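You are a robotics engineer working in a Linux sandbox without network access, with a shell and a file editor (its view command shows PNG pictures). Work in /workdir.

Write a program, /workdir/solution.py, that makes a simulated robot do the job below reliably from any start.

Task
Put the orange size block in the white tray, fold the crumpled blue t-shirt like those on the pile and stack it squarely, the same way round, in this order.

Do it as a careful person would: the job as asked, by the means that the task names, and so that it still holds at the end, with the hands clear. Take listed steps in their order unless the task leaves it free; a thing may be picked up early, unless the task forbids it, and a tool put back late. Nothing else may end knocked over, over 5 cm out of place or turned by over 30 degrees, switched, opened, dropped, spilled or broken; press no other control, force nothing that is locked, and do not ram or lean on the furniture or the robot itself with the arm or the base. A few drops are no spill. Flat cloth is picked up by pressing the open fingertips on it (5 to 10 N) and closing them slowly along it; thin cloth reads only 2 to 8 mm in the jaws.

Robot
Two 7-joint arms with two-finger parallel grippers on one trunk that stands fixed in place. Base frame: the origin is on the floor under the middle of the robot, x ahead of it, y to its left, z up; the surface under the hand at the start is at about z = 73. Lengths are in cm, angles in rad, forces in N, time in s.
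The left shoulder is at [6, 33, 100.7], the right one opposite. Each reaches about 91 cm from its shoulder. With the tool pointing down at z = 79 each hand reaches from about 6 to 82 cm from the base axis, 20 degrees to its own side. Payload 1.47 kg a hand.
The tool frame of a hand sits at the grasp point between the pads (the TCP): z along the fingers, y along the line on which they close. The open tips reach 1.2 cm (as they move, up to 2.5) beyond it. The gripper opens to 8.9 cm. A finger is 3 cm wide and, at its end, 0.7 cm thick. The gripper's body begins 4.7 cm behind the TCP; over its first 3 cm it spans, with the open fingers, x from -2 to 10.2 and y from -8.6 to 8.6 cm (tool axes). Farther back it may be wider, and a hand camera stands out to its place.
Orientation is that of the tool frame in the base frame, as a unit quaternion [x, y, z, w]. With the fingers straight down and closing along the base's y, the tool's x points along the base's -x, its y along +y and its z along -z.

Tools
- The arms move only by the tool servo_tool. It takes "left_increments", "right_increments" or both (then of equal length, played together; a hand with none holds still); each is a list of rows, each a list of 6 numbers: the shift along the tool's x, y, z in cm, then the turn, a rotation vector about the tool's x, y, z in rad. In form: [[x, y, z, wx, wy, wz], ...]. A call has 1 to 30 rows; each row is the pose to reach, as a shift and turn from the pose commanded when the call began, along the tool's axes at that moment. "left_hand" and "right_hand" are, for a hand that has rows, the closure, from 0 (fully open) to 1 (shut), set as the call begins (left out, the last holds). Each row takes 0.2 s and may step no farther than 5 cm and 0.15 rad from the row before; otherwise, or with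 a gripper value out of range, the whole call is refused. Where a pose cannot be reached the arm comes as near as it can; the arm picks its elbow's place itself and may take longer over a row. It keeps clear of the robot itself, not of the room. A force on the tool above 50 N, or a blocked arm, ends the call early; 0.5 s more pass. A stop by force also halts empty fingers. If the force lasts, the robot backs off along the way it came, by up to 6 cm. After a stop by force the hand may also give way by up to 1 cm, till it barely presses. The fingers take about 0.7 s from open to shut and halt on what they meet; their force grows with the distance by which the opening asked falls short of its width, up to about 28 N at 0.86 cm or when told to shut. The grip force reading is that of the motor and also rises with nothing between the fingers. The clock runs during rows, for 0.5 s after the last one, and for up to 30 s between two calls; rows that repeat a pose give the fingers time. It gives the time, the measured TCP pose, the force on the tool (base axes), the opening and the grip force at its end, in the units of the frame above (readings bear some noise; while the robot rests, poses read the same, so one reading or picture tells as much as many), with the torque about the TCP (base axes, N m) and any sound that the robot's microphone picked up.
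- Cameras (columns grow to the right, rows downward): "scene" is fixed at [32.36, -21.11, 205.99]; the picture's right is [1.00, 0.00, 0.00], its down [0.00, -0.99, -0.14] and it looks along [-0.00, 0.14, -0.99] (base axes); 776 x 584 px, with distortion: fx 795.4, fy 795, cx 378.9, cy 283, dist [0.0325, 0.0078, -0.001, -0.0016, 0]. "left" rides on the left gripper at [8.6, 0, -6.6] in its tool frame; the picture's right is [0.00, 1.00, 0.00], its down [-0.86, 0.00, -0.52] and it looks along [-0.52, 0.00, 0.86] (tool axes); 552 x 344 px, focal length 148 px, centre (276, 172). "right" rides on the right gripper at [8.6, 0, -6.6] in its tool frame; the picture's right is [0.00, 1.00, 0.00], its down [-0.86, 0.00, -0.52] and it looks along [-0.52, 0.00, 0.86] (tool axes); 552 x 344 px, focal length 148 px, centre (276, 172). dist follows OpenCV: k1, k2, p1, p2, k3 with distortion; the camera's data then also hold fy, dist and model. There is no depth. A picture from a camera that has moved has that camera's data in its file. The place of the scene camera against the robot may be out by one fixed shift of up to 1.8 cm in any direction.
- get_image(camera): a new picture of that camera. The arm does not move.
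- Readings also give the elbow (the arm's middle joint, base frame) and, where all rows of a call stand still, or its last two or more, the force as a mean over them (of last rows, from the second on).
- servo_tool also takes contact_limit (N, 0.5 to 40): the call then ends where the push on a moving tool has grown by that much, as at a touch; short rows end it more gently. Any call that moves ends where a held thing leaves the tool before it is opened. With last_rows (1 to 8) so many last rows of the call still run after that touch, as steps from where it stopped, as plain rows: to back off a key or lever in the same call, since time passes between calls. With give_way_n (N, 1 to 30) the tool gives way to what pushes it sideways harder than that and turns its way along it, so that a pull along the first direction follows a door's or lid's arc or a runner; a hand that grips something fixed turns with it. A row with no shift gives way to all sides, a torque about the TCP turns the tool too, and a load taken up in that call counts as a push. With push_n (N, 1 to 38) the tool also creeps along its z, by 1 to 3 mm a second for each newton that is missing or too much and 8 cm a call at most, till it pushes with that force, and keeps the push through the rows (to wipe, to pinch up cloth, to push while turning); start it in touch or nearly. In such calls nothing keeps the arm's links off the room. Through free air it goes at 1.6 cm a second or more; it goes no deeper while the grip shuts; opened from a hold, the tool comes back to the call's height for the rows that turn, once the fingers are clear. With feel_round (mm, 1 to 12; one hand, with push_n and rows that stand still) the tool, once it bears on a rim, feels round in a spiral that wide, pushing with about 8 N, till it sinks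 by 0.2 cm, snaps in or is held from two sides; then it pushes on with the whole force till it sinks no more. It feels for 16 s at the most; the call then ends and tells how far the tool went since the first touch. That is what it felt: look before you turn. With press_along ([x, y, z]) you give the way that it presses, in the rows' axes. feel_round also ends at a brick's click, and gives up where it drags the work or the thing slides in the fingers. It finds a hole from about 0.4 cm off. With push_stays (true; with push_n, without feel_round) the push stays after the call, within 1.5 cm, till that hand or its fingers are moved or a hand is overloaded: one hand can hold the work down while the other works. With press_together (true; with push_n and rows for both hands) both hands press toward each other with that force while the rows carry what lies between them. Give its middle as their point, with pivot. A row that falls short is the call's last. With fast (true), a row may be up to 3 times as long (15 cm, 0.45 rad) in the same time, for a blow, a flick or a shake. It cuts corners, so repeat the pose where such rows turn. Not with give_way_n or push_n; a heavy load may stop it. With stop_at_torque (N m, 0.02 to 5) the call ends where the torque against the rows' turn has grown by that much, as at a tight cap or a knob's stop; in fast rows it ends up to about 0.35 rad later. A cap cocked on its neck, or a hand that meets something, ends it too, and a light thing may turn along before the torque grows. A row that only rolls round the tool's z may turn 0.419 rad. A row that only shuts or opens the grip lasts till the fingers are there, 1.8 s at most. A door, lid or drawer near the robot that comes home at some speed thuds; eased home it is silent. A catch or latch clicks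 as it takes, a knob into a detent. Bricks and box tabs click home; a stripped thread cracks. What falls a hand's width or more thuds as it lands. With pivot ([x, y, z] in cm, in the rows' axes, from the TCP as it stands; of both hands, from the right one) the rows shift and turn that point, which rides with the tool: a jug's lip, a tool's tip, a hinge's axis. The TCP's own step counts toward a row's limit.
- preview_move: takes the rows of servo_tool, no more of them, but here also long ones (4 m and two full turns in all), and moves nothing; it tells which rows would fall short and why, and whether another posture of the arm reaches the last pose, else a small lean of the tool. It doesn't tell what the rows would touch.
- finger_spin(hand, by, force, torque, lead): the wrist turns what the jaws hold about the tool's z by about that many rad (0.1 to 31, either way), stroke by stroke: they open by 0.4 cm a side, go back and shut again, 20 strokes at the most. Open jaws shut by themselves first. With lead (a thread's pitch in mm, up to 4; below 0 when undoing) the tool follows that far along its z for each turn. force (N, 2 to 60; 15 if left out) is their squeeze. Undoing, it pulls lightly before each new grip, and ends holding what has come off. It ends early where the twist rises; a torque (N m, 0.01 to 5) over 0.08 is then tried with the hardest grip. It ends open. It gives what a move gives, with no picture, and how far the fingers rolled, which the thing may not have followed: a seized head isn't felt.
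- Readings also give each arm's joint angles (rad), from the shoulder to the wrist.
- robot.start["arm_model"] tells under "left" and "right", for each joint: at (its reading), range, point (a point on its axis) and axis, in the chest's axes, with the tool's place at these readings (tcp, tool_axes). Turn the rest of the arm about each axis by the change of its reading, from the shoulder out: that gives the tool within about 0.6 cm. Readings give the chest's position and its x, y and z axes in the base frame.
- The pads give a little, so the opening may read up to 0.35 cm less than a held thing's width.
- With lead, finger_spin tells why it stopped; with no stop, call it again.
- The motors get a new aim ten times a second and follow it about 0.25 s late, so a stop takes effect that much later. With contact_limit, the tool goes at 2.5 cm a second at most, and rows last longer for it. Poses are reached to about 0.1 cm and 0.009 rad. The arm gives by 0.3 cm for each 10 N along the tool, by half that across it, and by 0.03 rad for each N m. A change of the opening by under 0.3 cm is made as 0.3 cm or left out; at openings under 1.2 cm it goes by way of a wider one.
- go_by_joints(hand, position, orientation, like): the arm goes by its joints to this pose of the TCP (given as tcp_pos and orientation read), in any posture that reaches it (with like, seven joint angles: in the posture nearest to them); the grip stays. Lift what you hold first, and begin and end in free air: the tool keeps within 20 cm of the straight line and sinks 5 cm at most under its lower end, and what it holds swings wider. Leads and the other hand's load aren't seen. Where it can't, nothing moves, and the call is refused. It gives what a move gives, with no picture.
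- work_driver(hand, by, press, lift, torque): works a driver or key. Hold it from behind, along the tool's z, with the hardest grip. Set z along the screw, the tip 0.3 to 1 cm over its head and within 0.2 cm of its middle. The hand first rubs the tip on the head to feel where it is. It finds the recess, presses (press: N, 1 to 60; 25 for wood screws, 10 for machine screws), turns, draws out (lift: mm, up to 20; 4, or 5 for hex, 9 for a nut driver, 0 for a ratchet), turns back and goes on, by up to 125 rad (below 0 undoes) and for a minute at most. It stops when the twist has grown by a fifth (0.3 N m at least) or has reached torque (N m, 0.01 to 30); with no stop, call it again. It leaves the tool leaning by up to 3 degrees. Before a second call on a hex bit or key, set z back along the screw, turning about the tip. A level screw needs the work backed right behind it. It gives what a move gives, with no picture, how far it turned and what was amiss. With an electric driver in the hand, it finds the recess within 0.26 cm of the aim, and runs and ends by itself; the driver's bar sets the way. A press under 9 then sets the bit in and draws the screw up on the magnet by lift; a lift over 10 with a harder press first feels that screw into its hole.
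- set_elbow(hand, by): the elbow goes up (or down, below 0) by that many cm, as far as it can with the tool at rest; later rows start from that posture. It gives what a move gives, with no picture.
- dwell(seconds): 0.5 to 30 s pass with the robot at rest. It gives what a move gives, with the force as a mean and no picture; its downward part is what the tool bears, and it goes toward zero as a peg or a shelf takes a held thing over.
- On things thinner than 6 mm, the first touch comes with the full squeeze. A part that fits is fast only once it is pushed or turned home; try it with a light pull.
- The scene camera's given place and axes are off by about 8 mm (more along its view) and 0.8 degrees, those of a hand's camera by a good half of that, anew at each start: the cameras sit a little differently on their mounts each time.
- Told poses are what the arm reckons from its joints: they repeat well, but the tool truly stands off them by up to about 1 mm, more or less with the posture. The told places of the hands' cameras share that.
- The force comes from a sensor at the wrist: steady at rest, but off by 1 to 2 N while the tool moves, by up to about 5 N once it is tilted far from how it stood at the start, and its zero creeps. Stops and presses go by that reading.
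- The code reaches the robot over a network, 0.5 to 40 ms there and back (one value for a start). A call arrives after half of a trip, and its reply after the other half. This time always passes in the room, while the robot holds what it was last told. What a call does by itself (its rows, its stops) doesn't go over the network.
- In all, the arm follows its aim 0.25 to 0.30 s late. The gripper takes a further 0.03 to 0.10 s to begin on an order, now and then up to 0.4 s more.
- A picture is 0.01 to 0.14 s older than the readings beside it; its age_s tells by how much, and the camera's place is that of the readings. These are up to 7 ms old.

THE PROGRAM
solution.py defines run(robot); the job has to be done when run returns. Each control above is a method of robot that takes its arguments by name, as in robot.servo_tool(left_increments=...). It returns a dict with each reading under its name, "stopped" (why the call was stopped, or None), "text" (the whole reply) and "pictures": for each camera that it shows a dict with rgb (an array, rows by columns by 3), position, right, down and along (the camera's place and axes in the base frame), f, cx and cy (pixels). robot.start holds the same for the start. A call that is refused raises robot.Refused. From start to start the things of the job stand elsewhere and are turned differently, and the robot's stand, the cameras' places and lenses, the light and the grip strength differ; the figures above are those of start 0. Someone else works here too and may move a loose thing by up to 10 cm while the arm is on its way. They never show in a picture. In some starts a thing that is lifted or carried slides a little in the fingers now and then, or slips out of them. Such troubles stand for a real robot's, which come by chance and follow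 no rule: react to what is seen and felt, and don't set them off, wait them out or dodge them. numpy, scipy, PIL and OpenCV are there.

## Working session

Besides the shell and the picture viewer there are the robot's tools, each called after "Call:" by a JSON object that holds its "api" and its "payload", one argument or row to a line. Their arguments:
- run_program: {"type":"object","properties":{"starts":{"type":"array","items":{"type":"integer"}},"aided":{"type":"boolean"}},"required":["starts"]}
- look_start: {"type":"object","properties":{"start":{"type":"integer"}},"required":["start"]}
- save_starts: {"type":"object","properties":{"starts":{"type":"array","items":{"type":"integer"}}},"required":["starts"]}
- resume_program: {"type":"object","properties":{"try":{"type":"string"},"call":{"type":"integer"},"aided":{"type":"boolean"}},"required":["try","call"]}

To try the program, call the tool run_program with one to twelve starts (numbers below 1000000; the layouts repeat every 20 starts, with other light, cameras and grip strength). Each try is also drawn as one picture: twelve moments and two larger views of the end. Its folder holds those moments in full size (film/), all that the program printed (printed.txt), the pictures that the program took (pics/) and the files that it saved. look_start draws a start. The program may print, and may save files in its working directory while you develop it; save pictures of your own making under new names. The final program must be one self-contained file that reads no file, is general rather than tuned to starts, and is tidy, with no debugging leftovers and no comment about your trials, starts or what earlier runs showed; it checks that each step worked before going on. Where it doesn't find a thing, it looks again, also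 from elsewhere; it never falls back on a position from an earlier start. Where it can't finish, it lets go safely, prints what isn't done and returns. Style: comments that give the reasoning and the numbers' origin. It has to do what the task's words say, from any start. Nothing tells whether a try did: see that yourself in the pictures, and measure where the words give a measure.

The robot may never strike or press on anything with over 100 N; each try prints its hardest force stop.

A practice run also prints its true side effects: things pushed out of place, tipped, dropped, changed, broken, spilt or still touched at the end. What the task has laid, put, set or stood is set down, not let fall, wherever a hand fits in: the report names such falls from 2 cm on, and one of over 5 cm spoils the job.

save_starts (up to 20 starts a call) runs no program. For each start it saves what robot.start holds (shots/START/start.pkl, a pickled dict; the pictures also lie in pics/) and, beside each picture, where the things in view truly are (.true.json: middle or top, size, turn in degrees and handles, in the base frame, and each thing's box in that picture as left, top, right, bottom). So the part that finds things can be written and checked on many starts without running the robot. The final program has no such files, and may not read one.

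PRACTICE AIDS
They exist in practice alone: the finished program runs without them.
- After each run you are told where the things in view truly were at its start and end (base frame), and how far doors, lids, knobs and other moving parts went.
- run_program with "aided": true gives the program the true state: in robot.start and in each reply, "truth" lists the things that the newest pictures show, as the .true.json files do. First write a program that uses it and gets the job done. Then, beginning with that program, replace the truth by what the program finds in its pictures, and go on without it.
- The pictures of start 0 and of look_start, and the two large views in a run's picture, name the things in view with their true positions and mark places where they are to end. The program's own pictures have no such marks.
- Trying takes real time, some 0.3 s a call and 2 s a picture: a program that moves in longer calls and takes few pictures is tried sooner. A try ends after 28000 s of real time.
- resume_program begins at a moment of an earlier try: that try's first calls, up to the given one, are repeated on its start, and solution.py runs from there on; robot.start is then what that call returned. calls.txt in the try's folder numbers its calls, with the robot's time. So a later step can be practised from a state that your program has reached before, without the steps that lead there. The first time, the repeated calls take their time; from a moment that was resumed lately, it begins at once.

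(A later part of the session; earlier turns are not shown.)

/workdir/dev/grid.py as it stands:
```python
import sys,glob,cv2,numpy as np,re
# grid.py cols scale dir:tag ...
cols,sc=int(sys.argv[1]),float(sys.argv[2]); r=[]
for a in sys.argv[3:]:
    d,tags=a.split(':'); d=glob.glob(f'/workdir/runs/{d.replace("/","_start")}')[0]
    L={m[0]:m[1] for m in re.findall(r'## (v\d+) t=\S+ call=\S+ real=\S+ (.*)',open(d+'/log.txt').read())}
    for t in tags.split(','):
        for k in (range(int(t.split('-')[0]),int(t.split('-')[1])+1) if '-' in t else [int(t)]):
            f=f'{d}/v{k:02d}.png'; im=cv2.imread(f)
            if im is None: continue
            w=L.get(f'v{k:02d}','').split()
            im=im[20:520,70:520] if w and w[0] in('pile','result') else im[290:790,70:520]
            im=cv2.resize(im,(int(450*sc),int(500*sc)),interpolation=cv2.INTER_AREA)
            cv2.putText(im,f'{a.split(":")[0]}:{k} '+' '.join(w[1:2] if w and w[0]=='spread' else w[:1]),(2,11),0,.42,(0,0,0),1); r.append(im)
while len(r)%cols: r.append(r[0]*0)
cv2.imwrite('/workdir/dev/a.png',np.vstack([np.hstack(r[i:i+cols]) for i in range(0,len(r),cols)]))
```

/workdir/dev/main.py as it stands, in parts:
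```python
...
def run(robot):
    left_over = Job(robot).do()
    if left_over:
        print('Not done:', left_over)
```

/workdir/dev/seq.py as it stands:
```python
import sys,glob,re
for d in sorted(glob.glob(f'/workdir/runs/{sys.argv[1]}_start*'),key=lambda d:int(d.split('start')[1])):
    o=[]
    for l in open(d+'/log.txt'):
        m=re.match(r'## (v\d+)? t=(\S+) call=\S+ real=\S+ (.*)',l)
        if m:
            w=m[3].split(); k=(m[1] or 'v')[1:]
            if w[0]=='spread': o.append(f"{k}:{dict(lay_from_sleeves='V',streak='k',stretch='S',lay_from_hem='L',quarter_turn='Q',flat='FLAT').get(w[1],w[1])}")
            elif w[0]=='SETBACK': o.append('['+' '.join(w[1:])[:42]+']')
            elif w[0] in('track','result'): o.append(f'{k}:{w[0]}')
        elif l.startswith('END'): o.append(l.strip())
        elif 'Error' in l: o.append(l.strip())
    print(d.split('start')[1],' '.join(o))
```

```bash
cd /workdir; python3 dev/seq.py 037; for s in 40 42 45 46 49 50 54 55 57 59; do echo == $s; grep -E " edge | result | stack gaps" runs/037_start$s/log.txt | sed 's/.*real=[0-9]* //' | tail -n +2; grep -B1 " result " runs/037_start$s/log.txt | grep truth | sed 's/.*own_corners//'; done; python3 - <<'EOF'
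import re,subprocess,glob
a=[]
for s in (40,42,45,46,49,50,54,55,57,59):
    k=re.findall(r'## v(\d+) .* result ',open(f'/workdir/runs/037_start{s}/log.txt').read())
    a.append(f'037/{s}:'+','.join(k))
subprocess.run(['python3','dev/zoom.py','6','0.76']+a)
EOF
```

```text
40 01:k 02:k 03:S 04:V 05:Q 06:L 07:V 08:L 09:FLAT 10:track 11:track 13:track 14:result [first the shirt does not lie squarely on t] 15:result [the shirt does not lie squarely on the pil] END t=339 real=2311
42 01:k 02:k 03:S 04:S 05:V 06:Q 07:L 08:FLAT 09:track 10:track 12:track 13:result 14:result END t=307 real=2259
43 01:k 02:k 03:S 04:S 05:S 06:k 07:k 08:S [stopped in row 9 (left hand): the held thi] 09:k 10:k 11:S 12:L 13:L 14:V 15:Q 16:L [the shirt would not lie flat] END t=386 real=2986
45 01:k 02:k 03:S 04:L 05:L 06:FLAT 07:track 08:track 10:track 11:result 12:result END t=253 real=1894
46 01:k 02:k [stopped in row 4 (right hand): the held th] 03:k 04:k 05:S 06:V 07:L 08:FLAT 09:track 10:track 12:track 13:result 14:result END t=290 real=2125
47 01:k 02:S [the right hand holds no cloth] 03:k 04:S 05:L 06:k 07:S 08:S 09:S [stopped in row 13 (left hand): the held th] 10:k 11:k 12:S 13:V 14:S [the left hand holds no cloth] 15:k 16:S [the shirt would not lie flat] END t=398 real=2923
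49 01:k 02:k 03:S 04:V 05:S 06:k 07:S 08:S 09:V 10:L 11:FLAT 12:track 13:track 15:track 16:result 17:result END t=386 real=2838
50 01:k 02:k 03:S 04:S 05:L 06:V 07:L 08:FLAT 09:track 10:track 12:track 13:result 14:result END t=295 real=2154
54 01:k 02:k 03:S 04:L 05:V 06:L 07:FLAT 08:track 09:track 11:track 12:result [first the shirt does not lie squarely on t] 13:result [the shirt does not lie squarely on the pil] END t=272 real=1960
55 01:k 02:k 03:S 04:S 05:L 06:FLAT 07:track 08:track 10:track 11:result 12:result END t=262 real=1987
57 01:k 02:k 03:S 04:V 05:Q 06:L 07:FLAT 08:track 09:track 11:track 12:result 13:result END t=280 real=2150
59 01:k 02:k 03:S 04:S 05:V 06:L 07:V 08:L 09:FLAT 10:track 11:track 13:track 14:result 15:result END t=340 real=2507
== 40
edge -1 [8.2, 8.2, 8.2, 8.2, 8.3, 8.5, 8.5, 8.3, 8.3, 8.3, 8.3, 8.3]
edge 1 [9.3, 8.8, 8.5, 8.5, 8.5, 8.5, 8.5, 8.5, 8.2, 8.2, 8.2, 7.9]
result 0.41 23.13 -9.22 11.83 1.53 [11.5, -0.3]
result 0.35 23.14 -9.17 11.82 1.56 [11.5, -0.4]
': [[48.0, 13.4, 79.5], [46.7, 2.1, 79.1], [44.2, 9.4, 79.2], [41.8, 7.6, 79.5]], 'neck': [49.5, 10.2, 77.4], 'lies_open': 0.27, 'top_z': 81.1}
': [[49.2, 13.7, 78.3], [46.9, 2.0, 78.7], [44.3, 9.5, 79.0], [41.9, 7.6, 79.5]], 'neck': [49.7, 10.3, 77.3], 'lies_open': 0.27, 'top_z': 80.9}
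== 42
edge -1 [8.8, 9.3, 9.3, 9.3, 9.2, 9.4, 9.2, 9.1, 9.1, 8.8, 8.5, 8.5]
edge 1 [8.9, 8.7, 8.2, 7.7, 7.6, 7.8, 8.1, 8.1, 8.2, 8.5, 8.5, 8.5]
result 0.75 23.51 -9.88 9.13 0.42 [11.3, -0.9]
result 0.66 23.54 -9.67 9.21 0.54 [11.3, -0.8]
': [[43.8, 13.3, 77.4], [45.6, 3.2, 78.6], [44.5, 7.8, 77.6], [42.9, 6.8, 78.6]], 'neck': [49.2, 10.7, 77.6], 'lies_open': 0.27, 'top_z': 81.3}
': [[43.9, 13.2, 77.3], [45.6, 3.2, 78.0], [44.5, 7.8, 77.6], [42.9, 6.8, 78.6]], 'neck': [49.3, 10.6, 77.6], 'lies_open': 0.28, 'top_z': 80.8}
== 45
edge -1 [8.2, 8.7, 8.7, 8.8, 8.7, 8.6, 8.3, 8.4, 8.4, 8.1, 8.0, 7.9]
edge 1 [8.7, 8.3, 8.3, 8.5, 8.5, 8.6, 8.7, 8.8, 9.1, 9.2, 9.0, 9.1]
result 0.45 22.99 -9.20 9.67 0.48 [12.1, -0.2]
result 0.65 23.02 -9.11 9.68 0.47 [12.0, -0.4]
': [[49.8, 10.7, 77.5], [47.3, 0.7, 78.9], [44.6, 3.5, 78.9], [43.9, 5.2, 78.4]], 'neck': [50.2, 6.6, 77.3], 'lies_open': 0.26, 'top_z': 81.1}
': [[49.8, 10.5, 77.4], [47.2, 0.8, 78.3], [44.8, 3.6, 78.7], [43.9, 5.2, 78.5]], 'neck': [50.4, 6.6, 77.3], 'lies_open': 0.26, 'top_z': 80.8}
== 46
edge -1 [8.3, 8.6, 8.7, 8.9, 9.1, 9.2, 9.2, 9.2, 9.3, 9.4, 9.5, 9.4]
edge 1 [6.5, 6.6, 6.7, 6.2, 6.3, 6.6, 6.7, 6.6, 6.8, 6.8, 6.6, 6.5]
result 0.98 23.93 -8.38 8.76 0.33 [11.3, 0.1]
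result 1.00 24.17 -8.37 8.95 0.45 [11.5, 0.2]
': [[47.2, 11.1, 77.6], [41.9, 4.3, 77.8], [41.4, 0.2, 77.3], [41.6, 4.5, 78.4]], 'neck': [49.1, 8.1, 77.3], 'lies_open': 0.25, 'top_z': 82.0}
': [[47.2, 11.0, 77.6], [42.0, 4.3, 77.8], [41.3, 0.1, 77.3], [41.6, 4.5, 78.1]], 'neck': [49.1, 7.8, 77.3], 'lies_open': 0.26, 'top_z': 81.5}
== 49
edge -1 [9.3, 9.7, 9.7, 9.7, 9.4, 9.3, 9.3, 9.2, 9.2, 9.1, 9.1, 9.0]
edge 1 [8.4, 8.2, 8.3, 8.3, 8.4, 8.4, 8.3, 8.3, 8.1, 8.2, 8.4, 8.3]
result 0.61 23.15 -9.25 10.88 1.05 [11.4, -0.0]
result 0.62 23.19 -9.22 10.87 1.06 [11.3, 0.3]
': [[48.5, 15.1, 78.4], [47.3, 4.3, 78.5], [44.6, 8.1, 77.6], [43.6, 9.8, 77.8]], 'neck': [50.5, 9.4, 77.3], 'lies_open': 0.27, 'top_z': 81.0}
': [[49.0, 15.0, 77.7], [47.4, 4.5, 78.2], [44.6, 8.1, 77.7], [43.6, 9.8, 77.8]], 'neck': [50.7, 9.4, 77.3], 'lies_open': 0.28, 'top_z': 80.9}
== 50
edge -1 [8.1, 8.4, 8.6, 8.8, 9.0, 9.0, 9.1, 9.1, 9.3, 9.2, 9.4, 9.4]
edge 1 [8.2, 8.0, 7.9, 7.7, 7.5, 7.6, 7.6, 7.6, 7.5, 7.5, 7.4, 7.4]
result 1.43 23.75 -9.55 10.03 0.86 [11.8, -0.4]
result 1.27 23.78 -9.48 10.05 0.85 [11.7, -0.4]
': [[47.2, 14.0, 77.7], [45.6, 4.7, 78.1], [44.1, 8.1, 77.9], [43.8, 10.7, 77.8]], 'neck': [49.2, 10.6, 77.6], 'lies_open': 0.27, 'top_z': 80.7}
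': [[47.2, 13.9, 77.6], [45.7, 4.7, 77.9], [44.1, 8.1, 77.9], [43.7, 10.6, 77.7]], 'neck': [49.3, 10.4, 77.7], 'lies_open': 0.27, 'top_z': 80.6}
== 54
edge -1 [7.4, 7.4, 7.3, 7.6, 7.3, 7.4, 7.4, 7.4, 7.4, 7.3, 7.0, 6.9]
edge 1 [9.8, 9.7, 9.8, 9.7, 9.7, 9.7, 9.7, 9.8, 9.6, 9.6, 9.6, 9.4]
result 0.43 22.62 -8.59 11.46 1.28 [12.2, -0.3]
result 0.71 22.64 -8.74 11.46 1.21 [12.2, -0.4]
': [[48.1, 10.7, 78.4], [48.7, -2.2, 78.0], [42.7, 4.7, 77.6], [42.0, 9.4, 78.8]], 'neck': [49.3, 7.7, 77.5], 'lies_open': 0.27, 'top_z': 81.4}
': [[48.1, 10.5, 77.6], [48.7, -2.2, 77.9], [42.7, 4.7, 77.6], [41.8, 9.4, 78.7]], 'neck': [49.6, 7.5, 77.4], 'lies_open': 0.27, 'top_z': 81.0}
== 55
edge -1 [9.0, 9.5, 9.7, 9.6, 9.6, 9.5, 9.4, 9.4, 9.3, 9.2, 9.4, 9.1]
edge 1 [7.6, 7.3, 7.6, 7.4, 7.5, 7.3, 7.4, 7.4, 7.5, 7.5, 7.4, 7.7]
result 1.02 22.69 -9.39 9.65 0.38 [11.9, -0.1]
result 0.77 22.69 -9.40 9.65 0.42 [11.8, 0.1]
': [[49.6, 15.1, 77.8], [46.9, 7.1, 79.0], [45.4, 8.1, 78.5], [44.0, 10.1, 78.3]], 'neck': [49.8, 10.9, 77.7], 'lies_open': 0.26, 'top_z': 81.2}
': [[49.7, 15.0, 77.6], [46.9, 7.3, 78.6], [45.6, 8.2, 78.3], [44.0, 10.1, 78.2]], 'neck': [49.9, 10.9, 77.3], 'lies_open': 0.27, 'top_z': 80.6}
== 57
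edge -1 [8.2, 8.4, 8.3, 8.4, 8.4, 8.4, 8.5, 8.5, 8.5, 8.6, 8.5, 8.4]
edge 1 [8.8, 8.6, 8.4, 8.5, 8.4, 8.4, 8.4, 8.3, 8.4, 8.3, 8.3, 8.1]
result 1.21 22.80 -9.41 9.79 0.63 [12.3, -0.5]
result 1.17 22.82 -9.04 9.79 0.57 [12.2, -0.6]
': [[50.3, 14.9, 78.4], [47.2, 5.4, 79.3], [45.7, 10.8, 79.6], [44.1, 10.8, 78.2]], 'neck': [50.5, 11.8, 77.9], 'lies_open': 0.26, 'top_z': 81.4}
': [[50.4, 14.6, 78.2], [47.4, 5.6, 78.7], [45.6, 10.8, 79.3], [44.2, 11.0, 78.1]], 'neck': [50.7, 11.7, 77.7], 'lies_open': 0.27, 'top_z': 80.9}
== 59
edge -1 [8.4, 8.7, 8.9, 9.2, 9.2, 9.5, 9.5, 9.3, 9.3, 9.2, 8.8, 8.6]
edge 1 [7.9, 7.8, 7.8, 7.8, 7.8, 8.0, 8.0, 8.2, 8.2, 8.5, 8.5, 9.7]
result 0.76 22.92 -8.82 10.48 0.93 [11.8, -0.6]
result 0.53 22.90 -8.66 10.46 0.92 [11.8, -0.7]
': [[50.4, 13.7, 77.8], [49.7, 4.4, 78.2], [44.3, 11.1, 78.0], [42.6, 12.5, 78.1]], 'neck': [49.8, 11.9, 78.0], 'lies_open': 0.26, 'top_z': 81.3}
': [[50.4, 13.6, 77.8], [49.7, 4.5, 77.8], [44.2, 11.0, 77.8], [42.6, 12.5, 78.1]], 'neck': [49.9, 12.0, 77.9], 'lies_open': 0.26, 'top_z': 81.1}
```

View /workdir/dev/a.png

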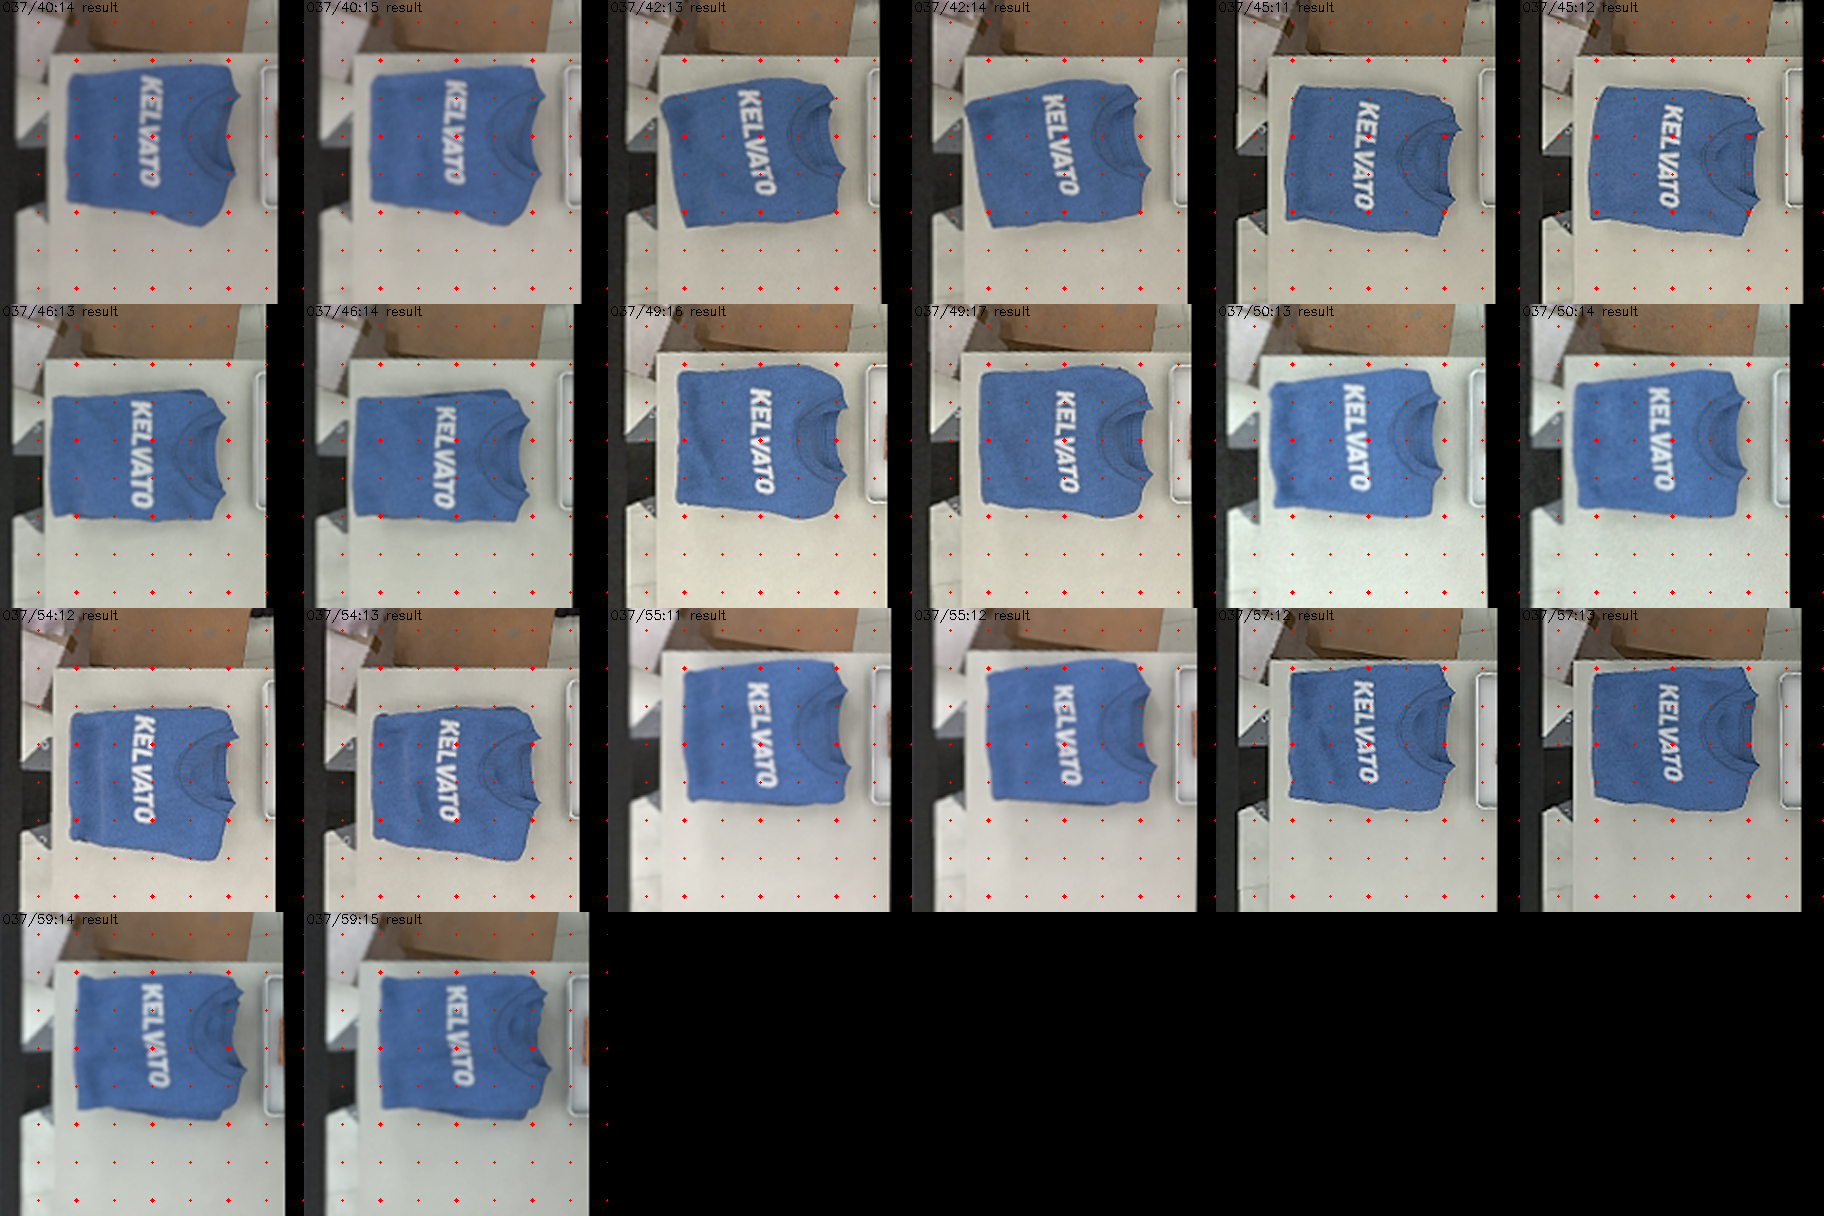

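```bash
cd /workdir; python3 dev/grid.py 10 0.40 037/43:1-16 037/47:1-16 037/49:3-10 037/45:3-6 037/46:1-6; for s in 43 46 47; do echo == $s; grep -B2 -E "STOP|SETBACK the (left|right) hand holds" runs/037_start$s/log.txt | grep -v "^##\|truth" | cut -c1-330 | sed 's/TEXT.*//'; done
```

```text
== 43
  9 10.8 servo n=3 L [59.56, 9.23, 77.69] F=[0.0, -0.2, 0.0] g=3.48 j=[0.3, 0.6, 0.1, 1.7, -0.1, 0.8, -1.1]  
  10 12.0 servo n=8 contact_limit L [59.59, 9.24, 77.33] F=[0.1, 0.1, 0.5] g=3.48 j=[0.3, 0.6, 0.1, 1.7, -0.1, 0.8, -1.1] STOP stopped in row 3 (left hand): the force on the tool changed by as much as was asked; the commanded pose now lies on the row's line, as far along as the tool got 
--
  70 156.3 servo n=3 push_n R [64.36, -9.64, 75.43] F=[0.8, -0.5, 3.7] g=4.08 j=[0.5, 0.8, -0.1, 1.5, 0.1, 0.8, -0.9]  
  71 158.0 servo n=3 push_n R [64.45, -9.61, 75.38] F=[0.1, -0.4, 7.1] g=4.0 j=[0.5, 0.8, -0.1, 1.5, 0.1, 0.8, -0.9]  
  72 159.1 servo n=2 push_n R [64.24, -9.43, 75.49] F=[0.5, -0.3, 1.8] g=0.52 j=[0.5, 0.8, -0.1, 1.5, 0.1, 0.8, -0.9] STOP stopped in row 1 (right hand): the force on the tool passed its limit at 50 N (the readings are from after the stop); the commanded pose is now the measured one 
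--
  87 197.0 servo n=3 push_n L [47.95, -21.77, 75.74] F=[-0.6, 0.1, 5.6] g=3.48 j=[0.6, 1.1, 0.6, 1.0, -0.6, 1.1, -0.0] R [36.34, -55.28, 75.75] F=[-0.5, 0.4, 6.5] g=3.52 j=[0.3, 0.2, -0.8, 2.6, 0.4, 0.5, -2.2]  
  88 202.8 servo n=2 push_n L [47.99, -21.84, 75.73] F=[-1.0, -1.2, 7.5] g=0.52 j=[0.6, 1.1, 0.6, 1.0, -0.6, 1.1, -0.0] R [36.32, -55.3, 75.78] F=[-1.5, 0.8, 7.0] g=0.48 j=[0.3, 0.2, -0.8, 2.6, 0.4, 0.5, -2.2]  
  89 205.1 servo n=12 L [46.16, -15.17, 101.61] F=[0.3, 2.0, 3.5] g=0.0 j=[0.4, 0.7, 0.8, 1.1, -0.5, 1.5, -0.3] R [40.07, -49.95, 101.3] F=[-1.0, 2.2, 1.4] g=0.4 j=[0.4, -0.4, -0.7, 2.2, -0.3, 1.3, -1.6] STOP stopped in row 9 (left hand): the held thing left the tool; the commanded pose is now the measured one 
== 46
  9 10.9 servo n=3 L [60.02, 10.24, 77.67] F=[0.1, -0.3, -0.6] g=3.48 j=[0.2, 0.6, 0.2, 1.7, -0.2, 0.8, -1.1]  
  10 12.7 servo n=8 contact_limit L [60.0, 10.21, 76.54] F=[0.1, 0.1, 0.4] g=3.48 j=[0.2, 0.7, 0.2, 1.7, -0.2, 0.8, -1.1] STOP stopped in row 6 (left hand): the force on the tool changed by as much as was asked; the commanded pose now lies on the row's line, as far along as the tool got 
--
  33 58.4 servo n=3 push_n R [39.86, -18.51, 75.79] F=[-0.4, -0.2, 6.1] g=4.0 j=[0.3, 0.1, 0.1, 2.6, -0.1, 0.4, -1.1]  
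  34 64.1 servo n=2 push_n R [39.97, -18.45, 75.87] F=[0.7, 0.5, 6.7] g=0.52 j=[0.2, 0.1, 0.2, 2.6, -0.0, 0.4, -1.1]  
  35 65.3 servo n=30 R [40.41, -18.29, 89.44] F=[0.6, 0.5, -0.4] g=0.0 j=[0.2, -0.2, 0.2, 2.5, 0.0, 0.9, -1.1] STOP stopped in row 4 (right hand): the held thing left the tool; the commanded pose is now the measured one 
== 47
  9 10.3 servo n=3 L [59.99, 9.71, 77.79] F=[0.3, 0.1, -0.1] g=3.53 j=[0.3, 0.6, 0.1, 1.7, -0.1, 0.8, -1.1]  
  10 12.1 servo n=8 contact_limit L [59.97, 9.76, 76.59] F=[0.2, 0.2, 0.5] g=3.53 j=[0.3, 0.7, 0.1, 1.7, -0.1, 0.8, -1.1] STOP stopped in row 6 (left hand): the force on the tool changed by as much as was asked; the commanded pose now lies on the row's line, as far along as the tool got 
--
  33 61.4 servo n=3 push_n L [60.47, -21.84, 76.0] F=[-0.9, 0.8, 6.0] g=3.53 j=[0.5, 1.2, 0.5, 1.0, -0.4, 0.7, -0.2] R [38.15, -53.28, 75.45] F=[-1.0, -0.3, 6.6] g=3.53 j=[-0.2, 0.2, -0.3, 2.6, 0.2, 0.4, -1.6]  
  34 67.1 servo n=2 push_n L [60.43, -22.01, 76.08] F=[-1.1, -0.6, 7.5] g=0.48 j=[0.5, 1.2, 0.5, 1.0, -0.4, 0.7, -0.2] R [38.15, -53.27, 75.43] F=[-1.2, 0.1, 7.9] g=0.0 j=[-0.2, 0.2, -0.3, 2.6, 0.2, 0.4, -1.6]  
--
  97 230.1 servo n=3 push_n L [65.99, -10.42, 75.89] F=[-1.0, 0.9, 6.1] g=3.55 j=[0.6, 1.1, 0.1, 1.0, -0.0, 0.8, -0.3] R [46.48, -48.5, 75.62] F=[0.1, 0.5, 7.6] g=3.55 j=[0.1, 0.3, -0.4, 2.4, 0.3, 0.5, -1.7]  
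  98 235.8 servo n=2 push_n L [65.95, -10.64, 75.84] F=[-1.9, -0.5, 7.3] g=0.12 j=[0.6, 1.1, 0.1, 1.0, -0.0, 0.8, -0.3] R [46.57, -48.49, 75.72] F=[1.6, -0.7, 5.5] g=0.43 j=[0.1, 0.3, -0.5, 2.4, 0.3, 0.5, -1.7]  
  99 238.9 servo n=13 L [45.01, -5.84, 110.67] F=[0.5, 0.3, -0.5] g=0.0 j=[0.6, 0.3, 0.2, 1.3, -0.1, 1.6, -0.7] R [44.05, -48.36, 110.96] F=[0.2, 0.2, -0.5] g=0.41 j=[0.2, -0.3, -0.5, 1.9, -0.1, 1.5, -1.8] STOP stopped in row 13 (left hand): the held thing left the tool; the commanded pose is now the measured one 
--
  144 361.1 servo n=3 push_n L [21.93, -7.87, 75.45] F=[-1.5, 2.8, 7.4] g=3.48 j=[0.8, 0.3, 0.4, 2.4, -0.3, 0.5, 0.5] R [49.39, -45.76, 75.68] F=[-1.5, 1.4, 8.4] g=3.48 j=[0.1, 0.4, -0.4, 2.3, 0.3, 0.5, -2.7]  
  145 363.0 servo n=2 push_n L [21.92, -7.77, 73.88] F=[-0.2, -0.4, 0.3] g=0.0 j=[0.8, 0.4, 0.4, 2.4, -0.3, 0.4, 0.5] R [49.44, -45.87, 75.72] F=[0.2, -0.5, 6.6] g=0.31 j=[0.1, 0.4, -0.4, 2.3, 0.3, 0.5, -2.7]  
```

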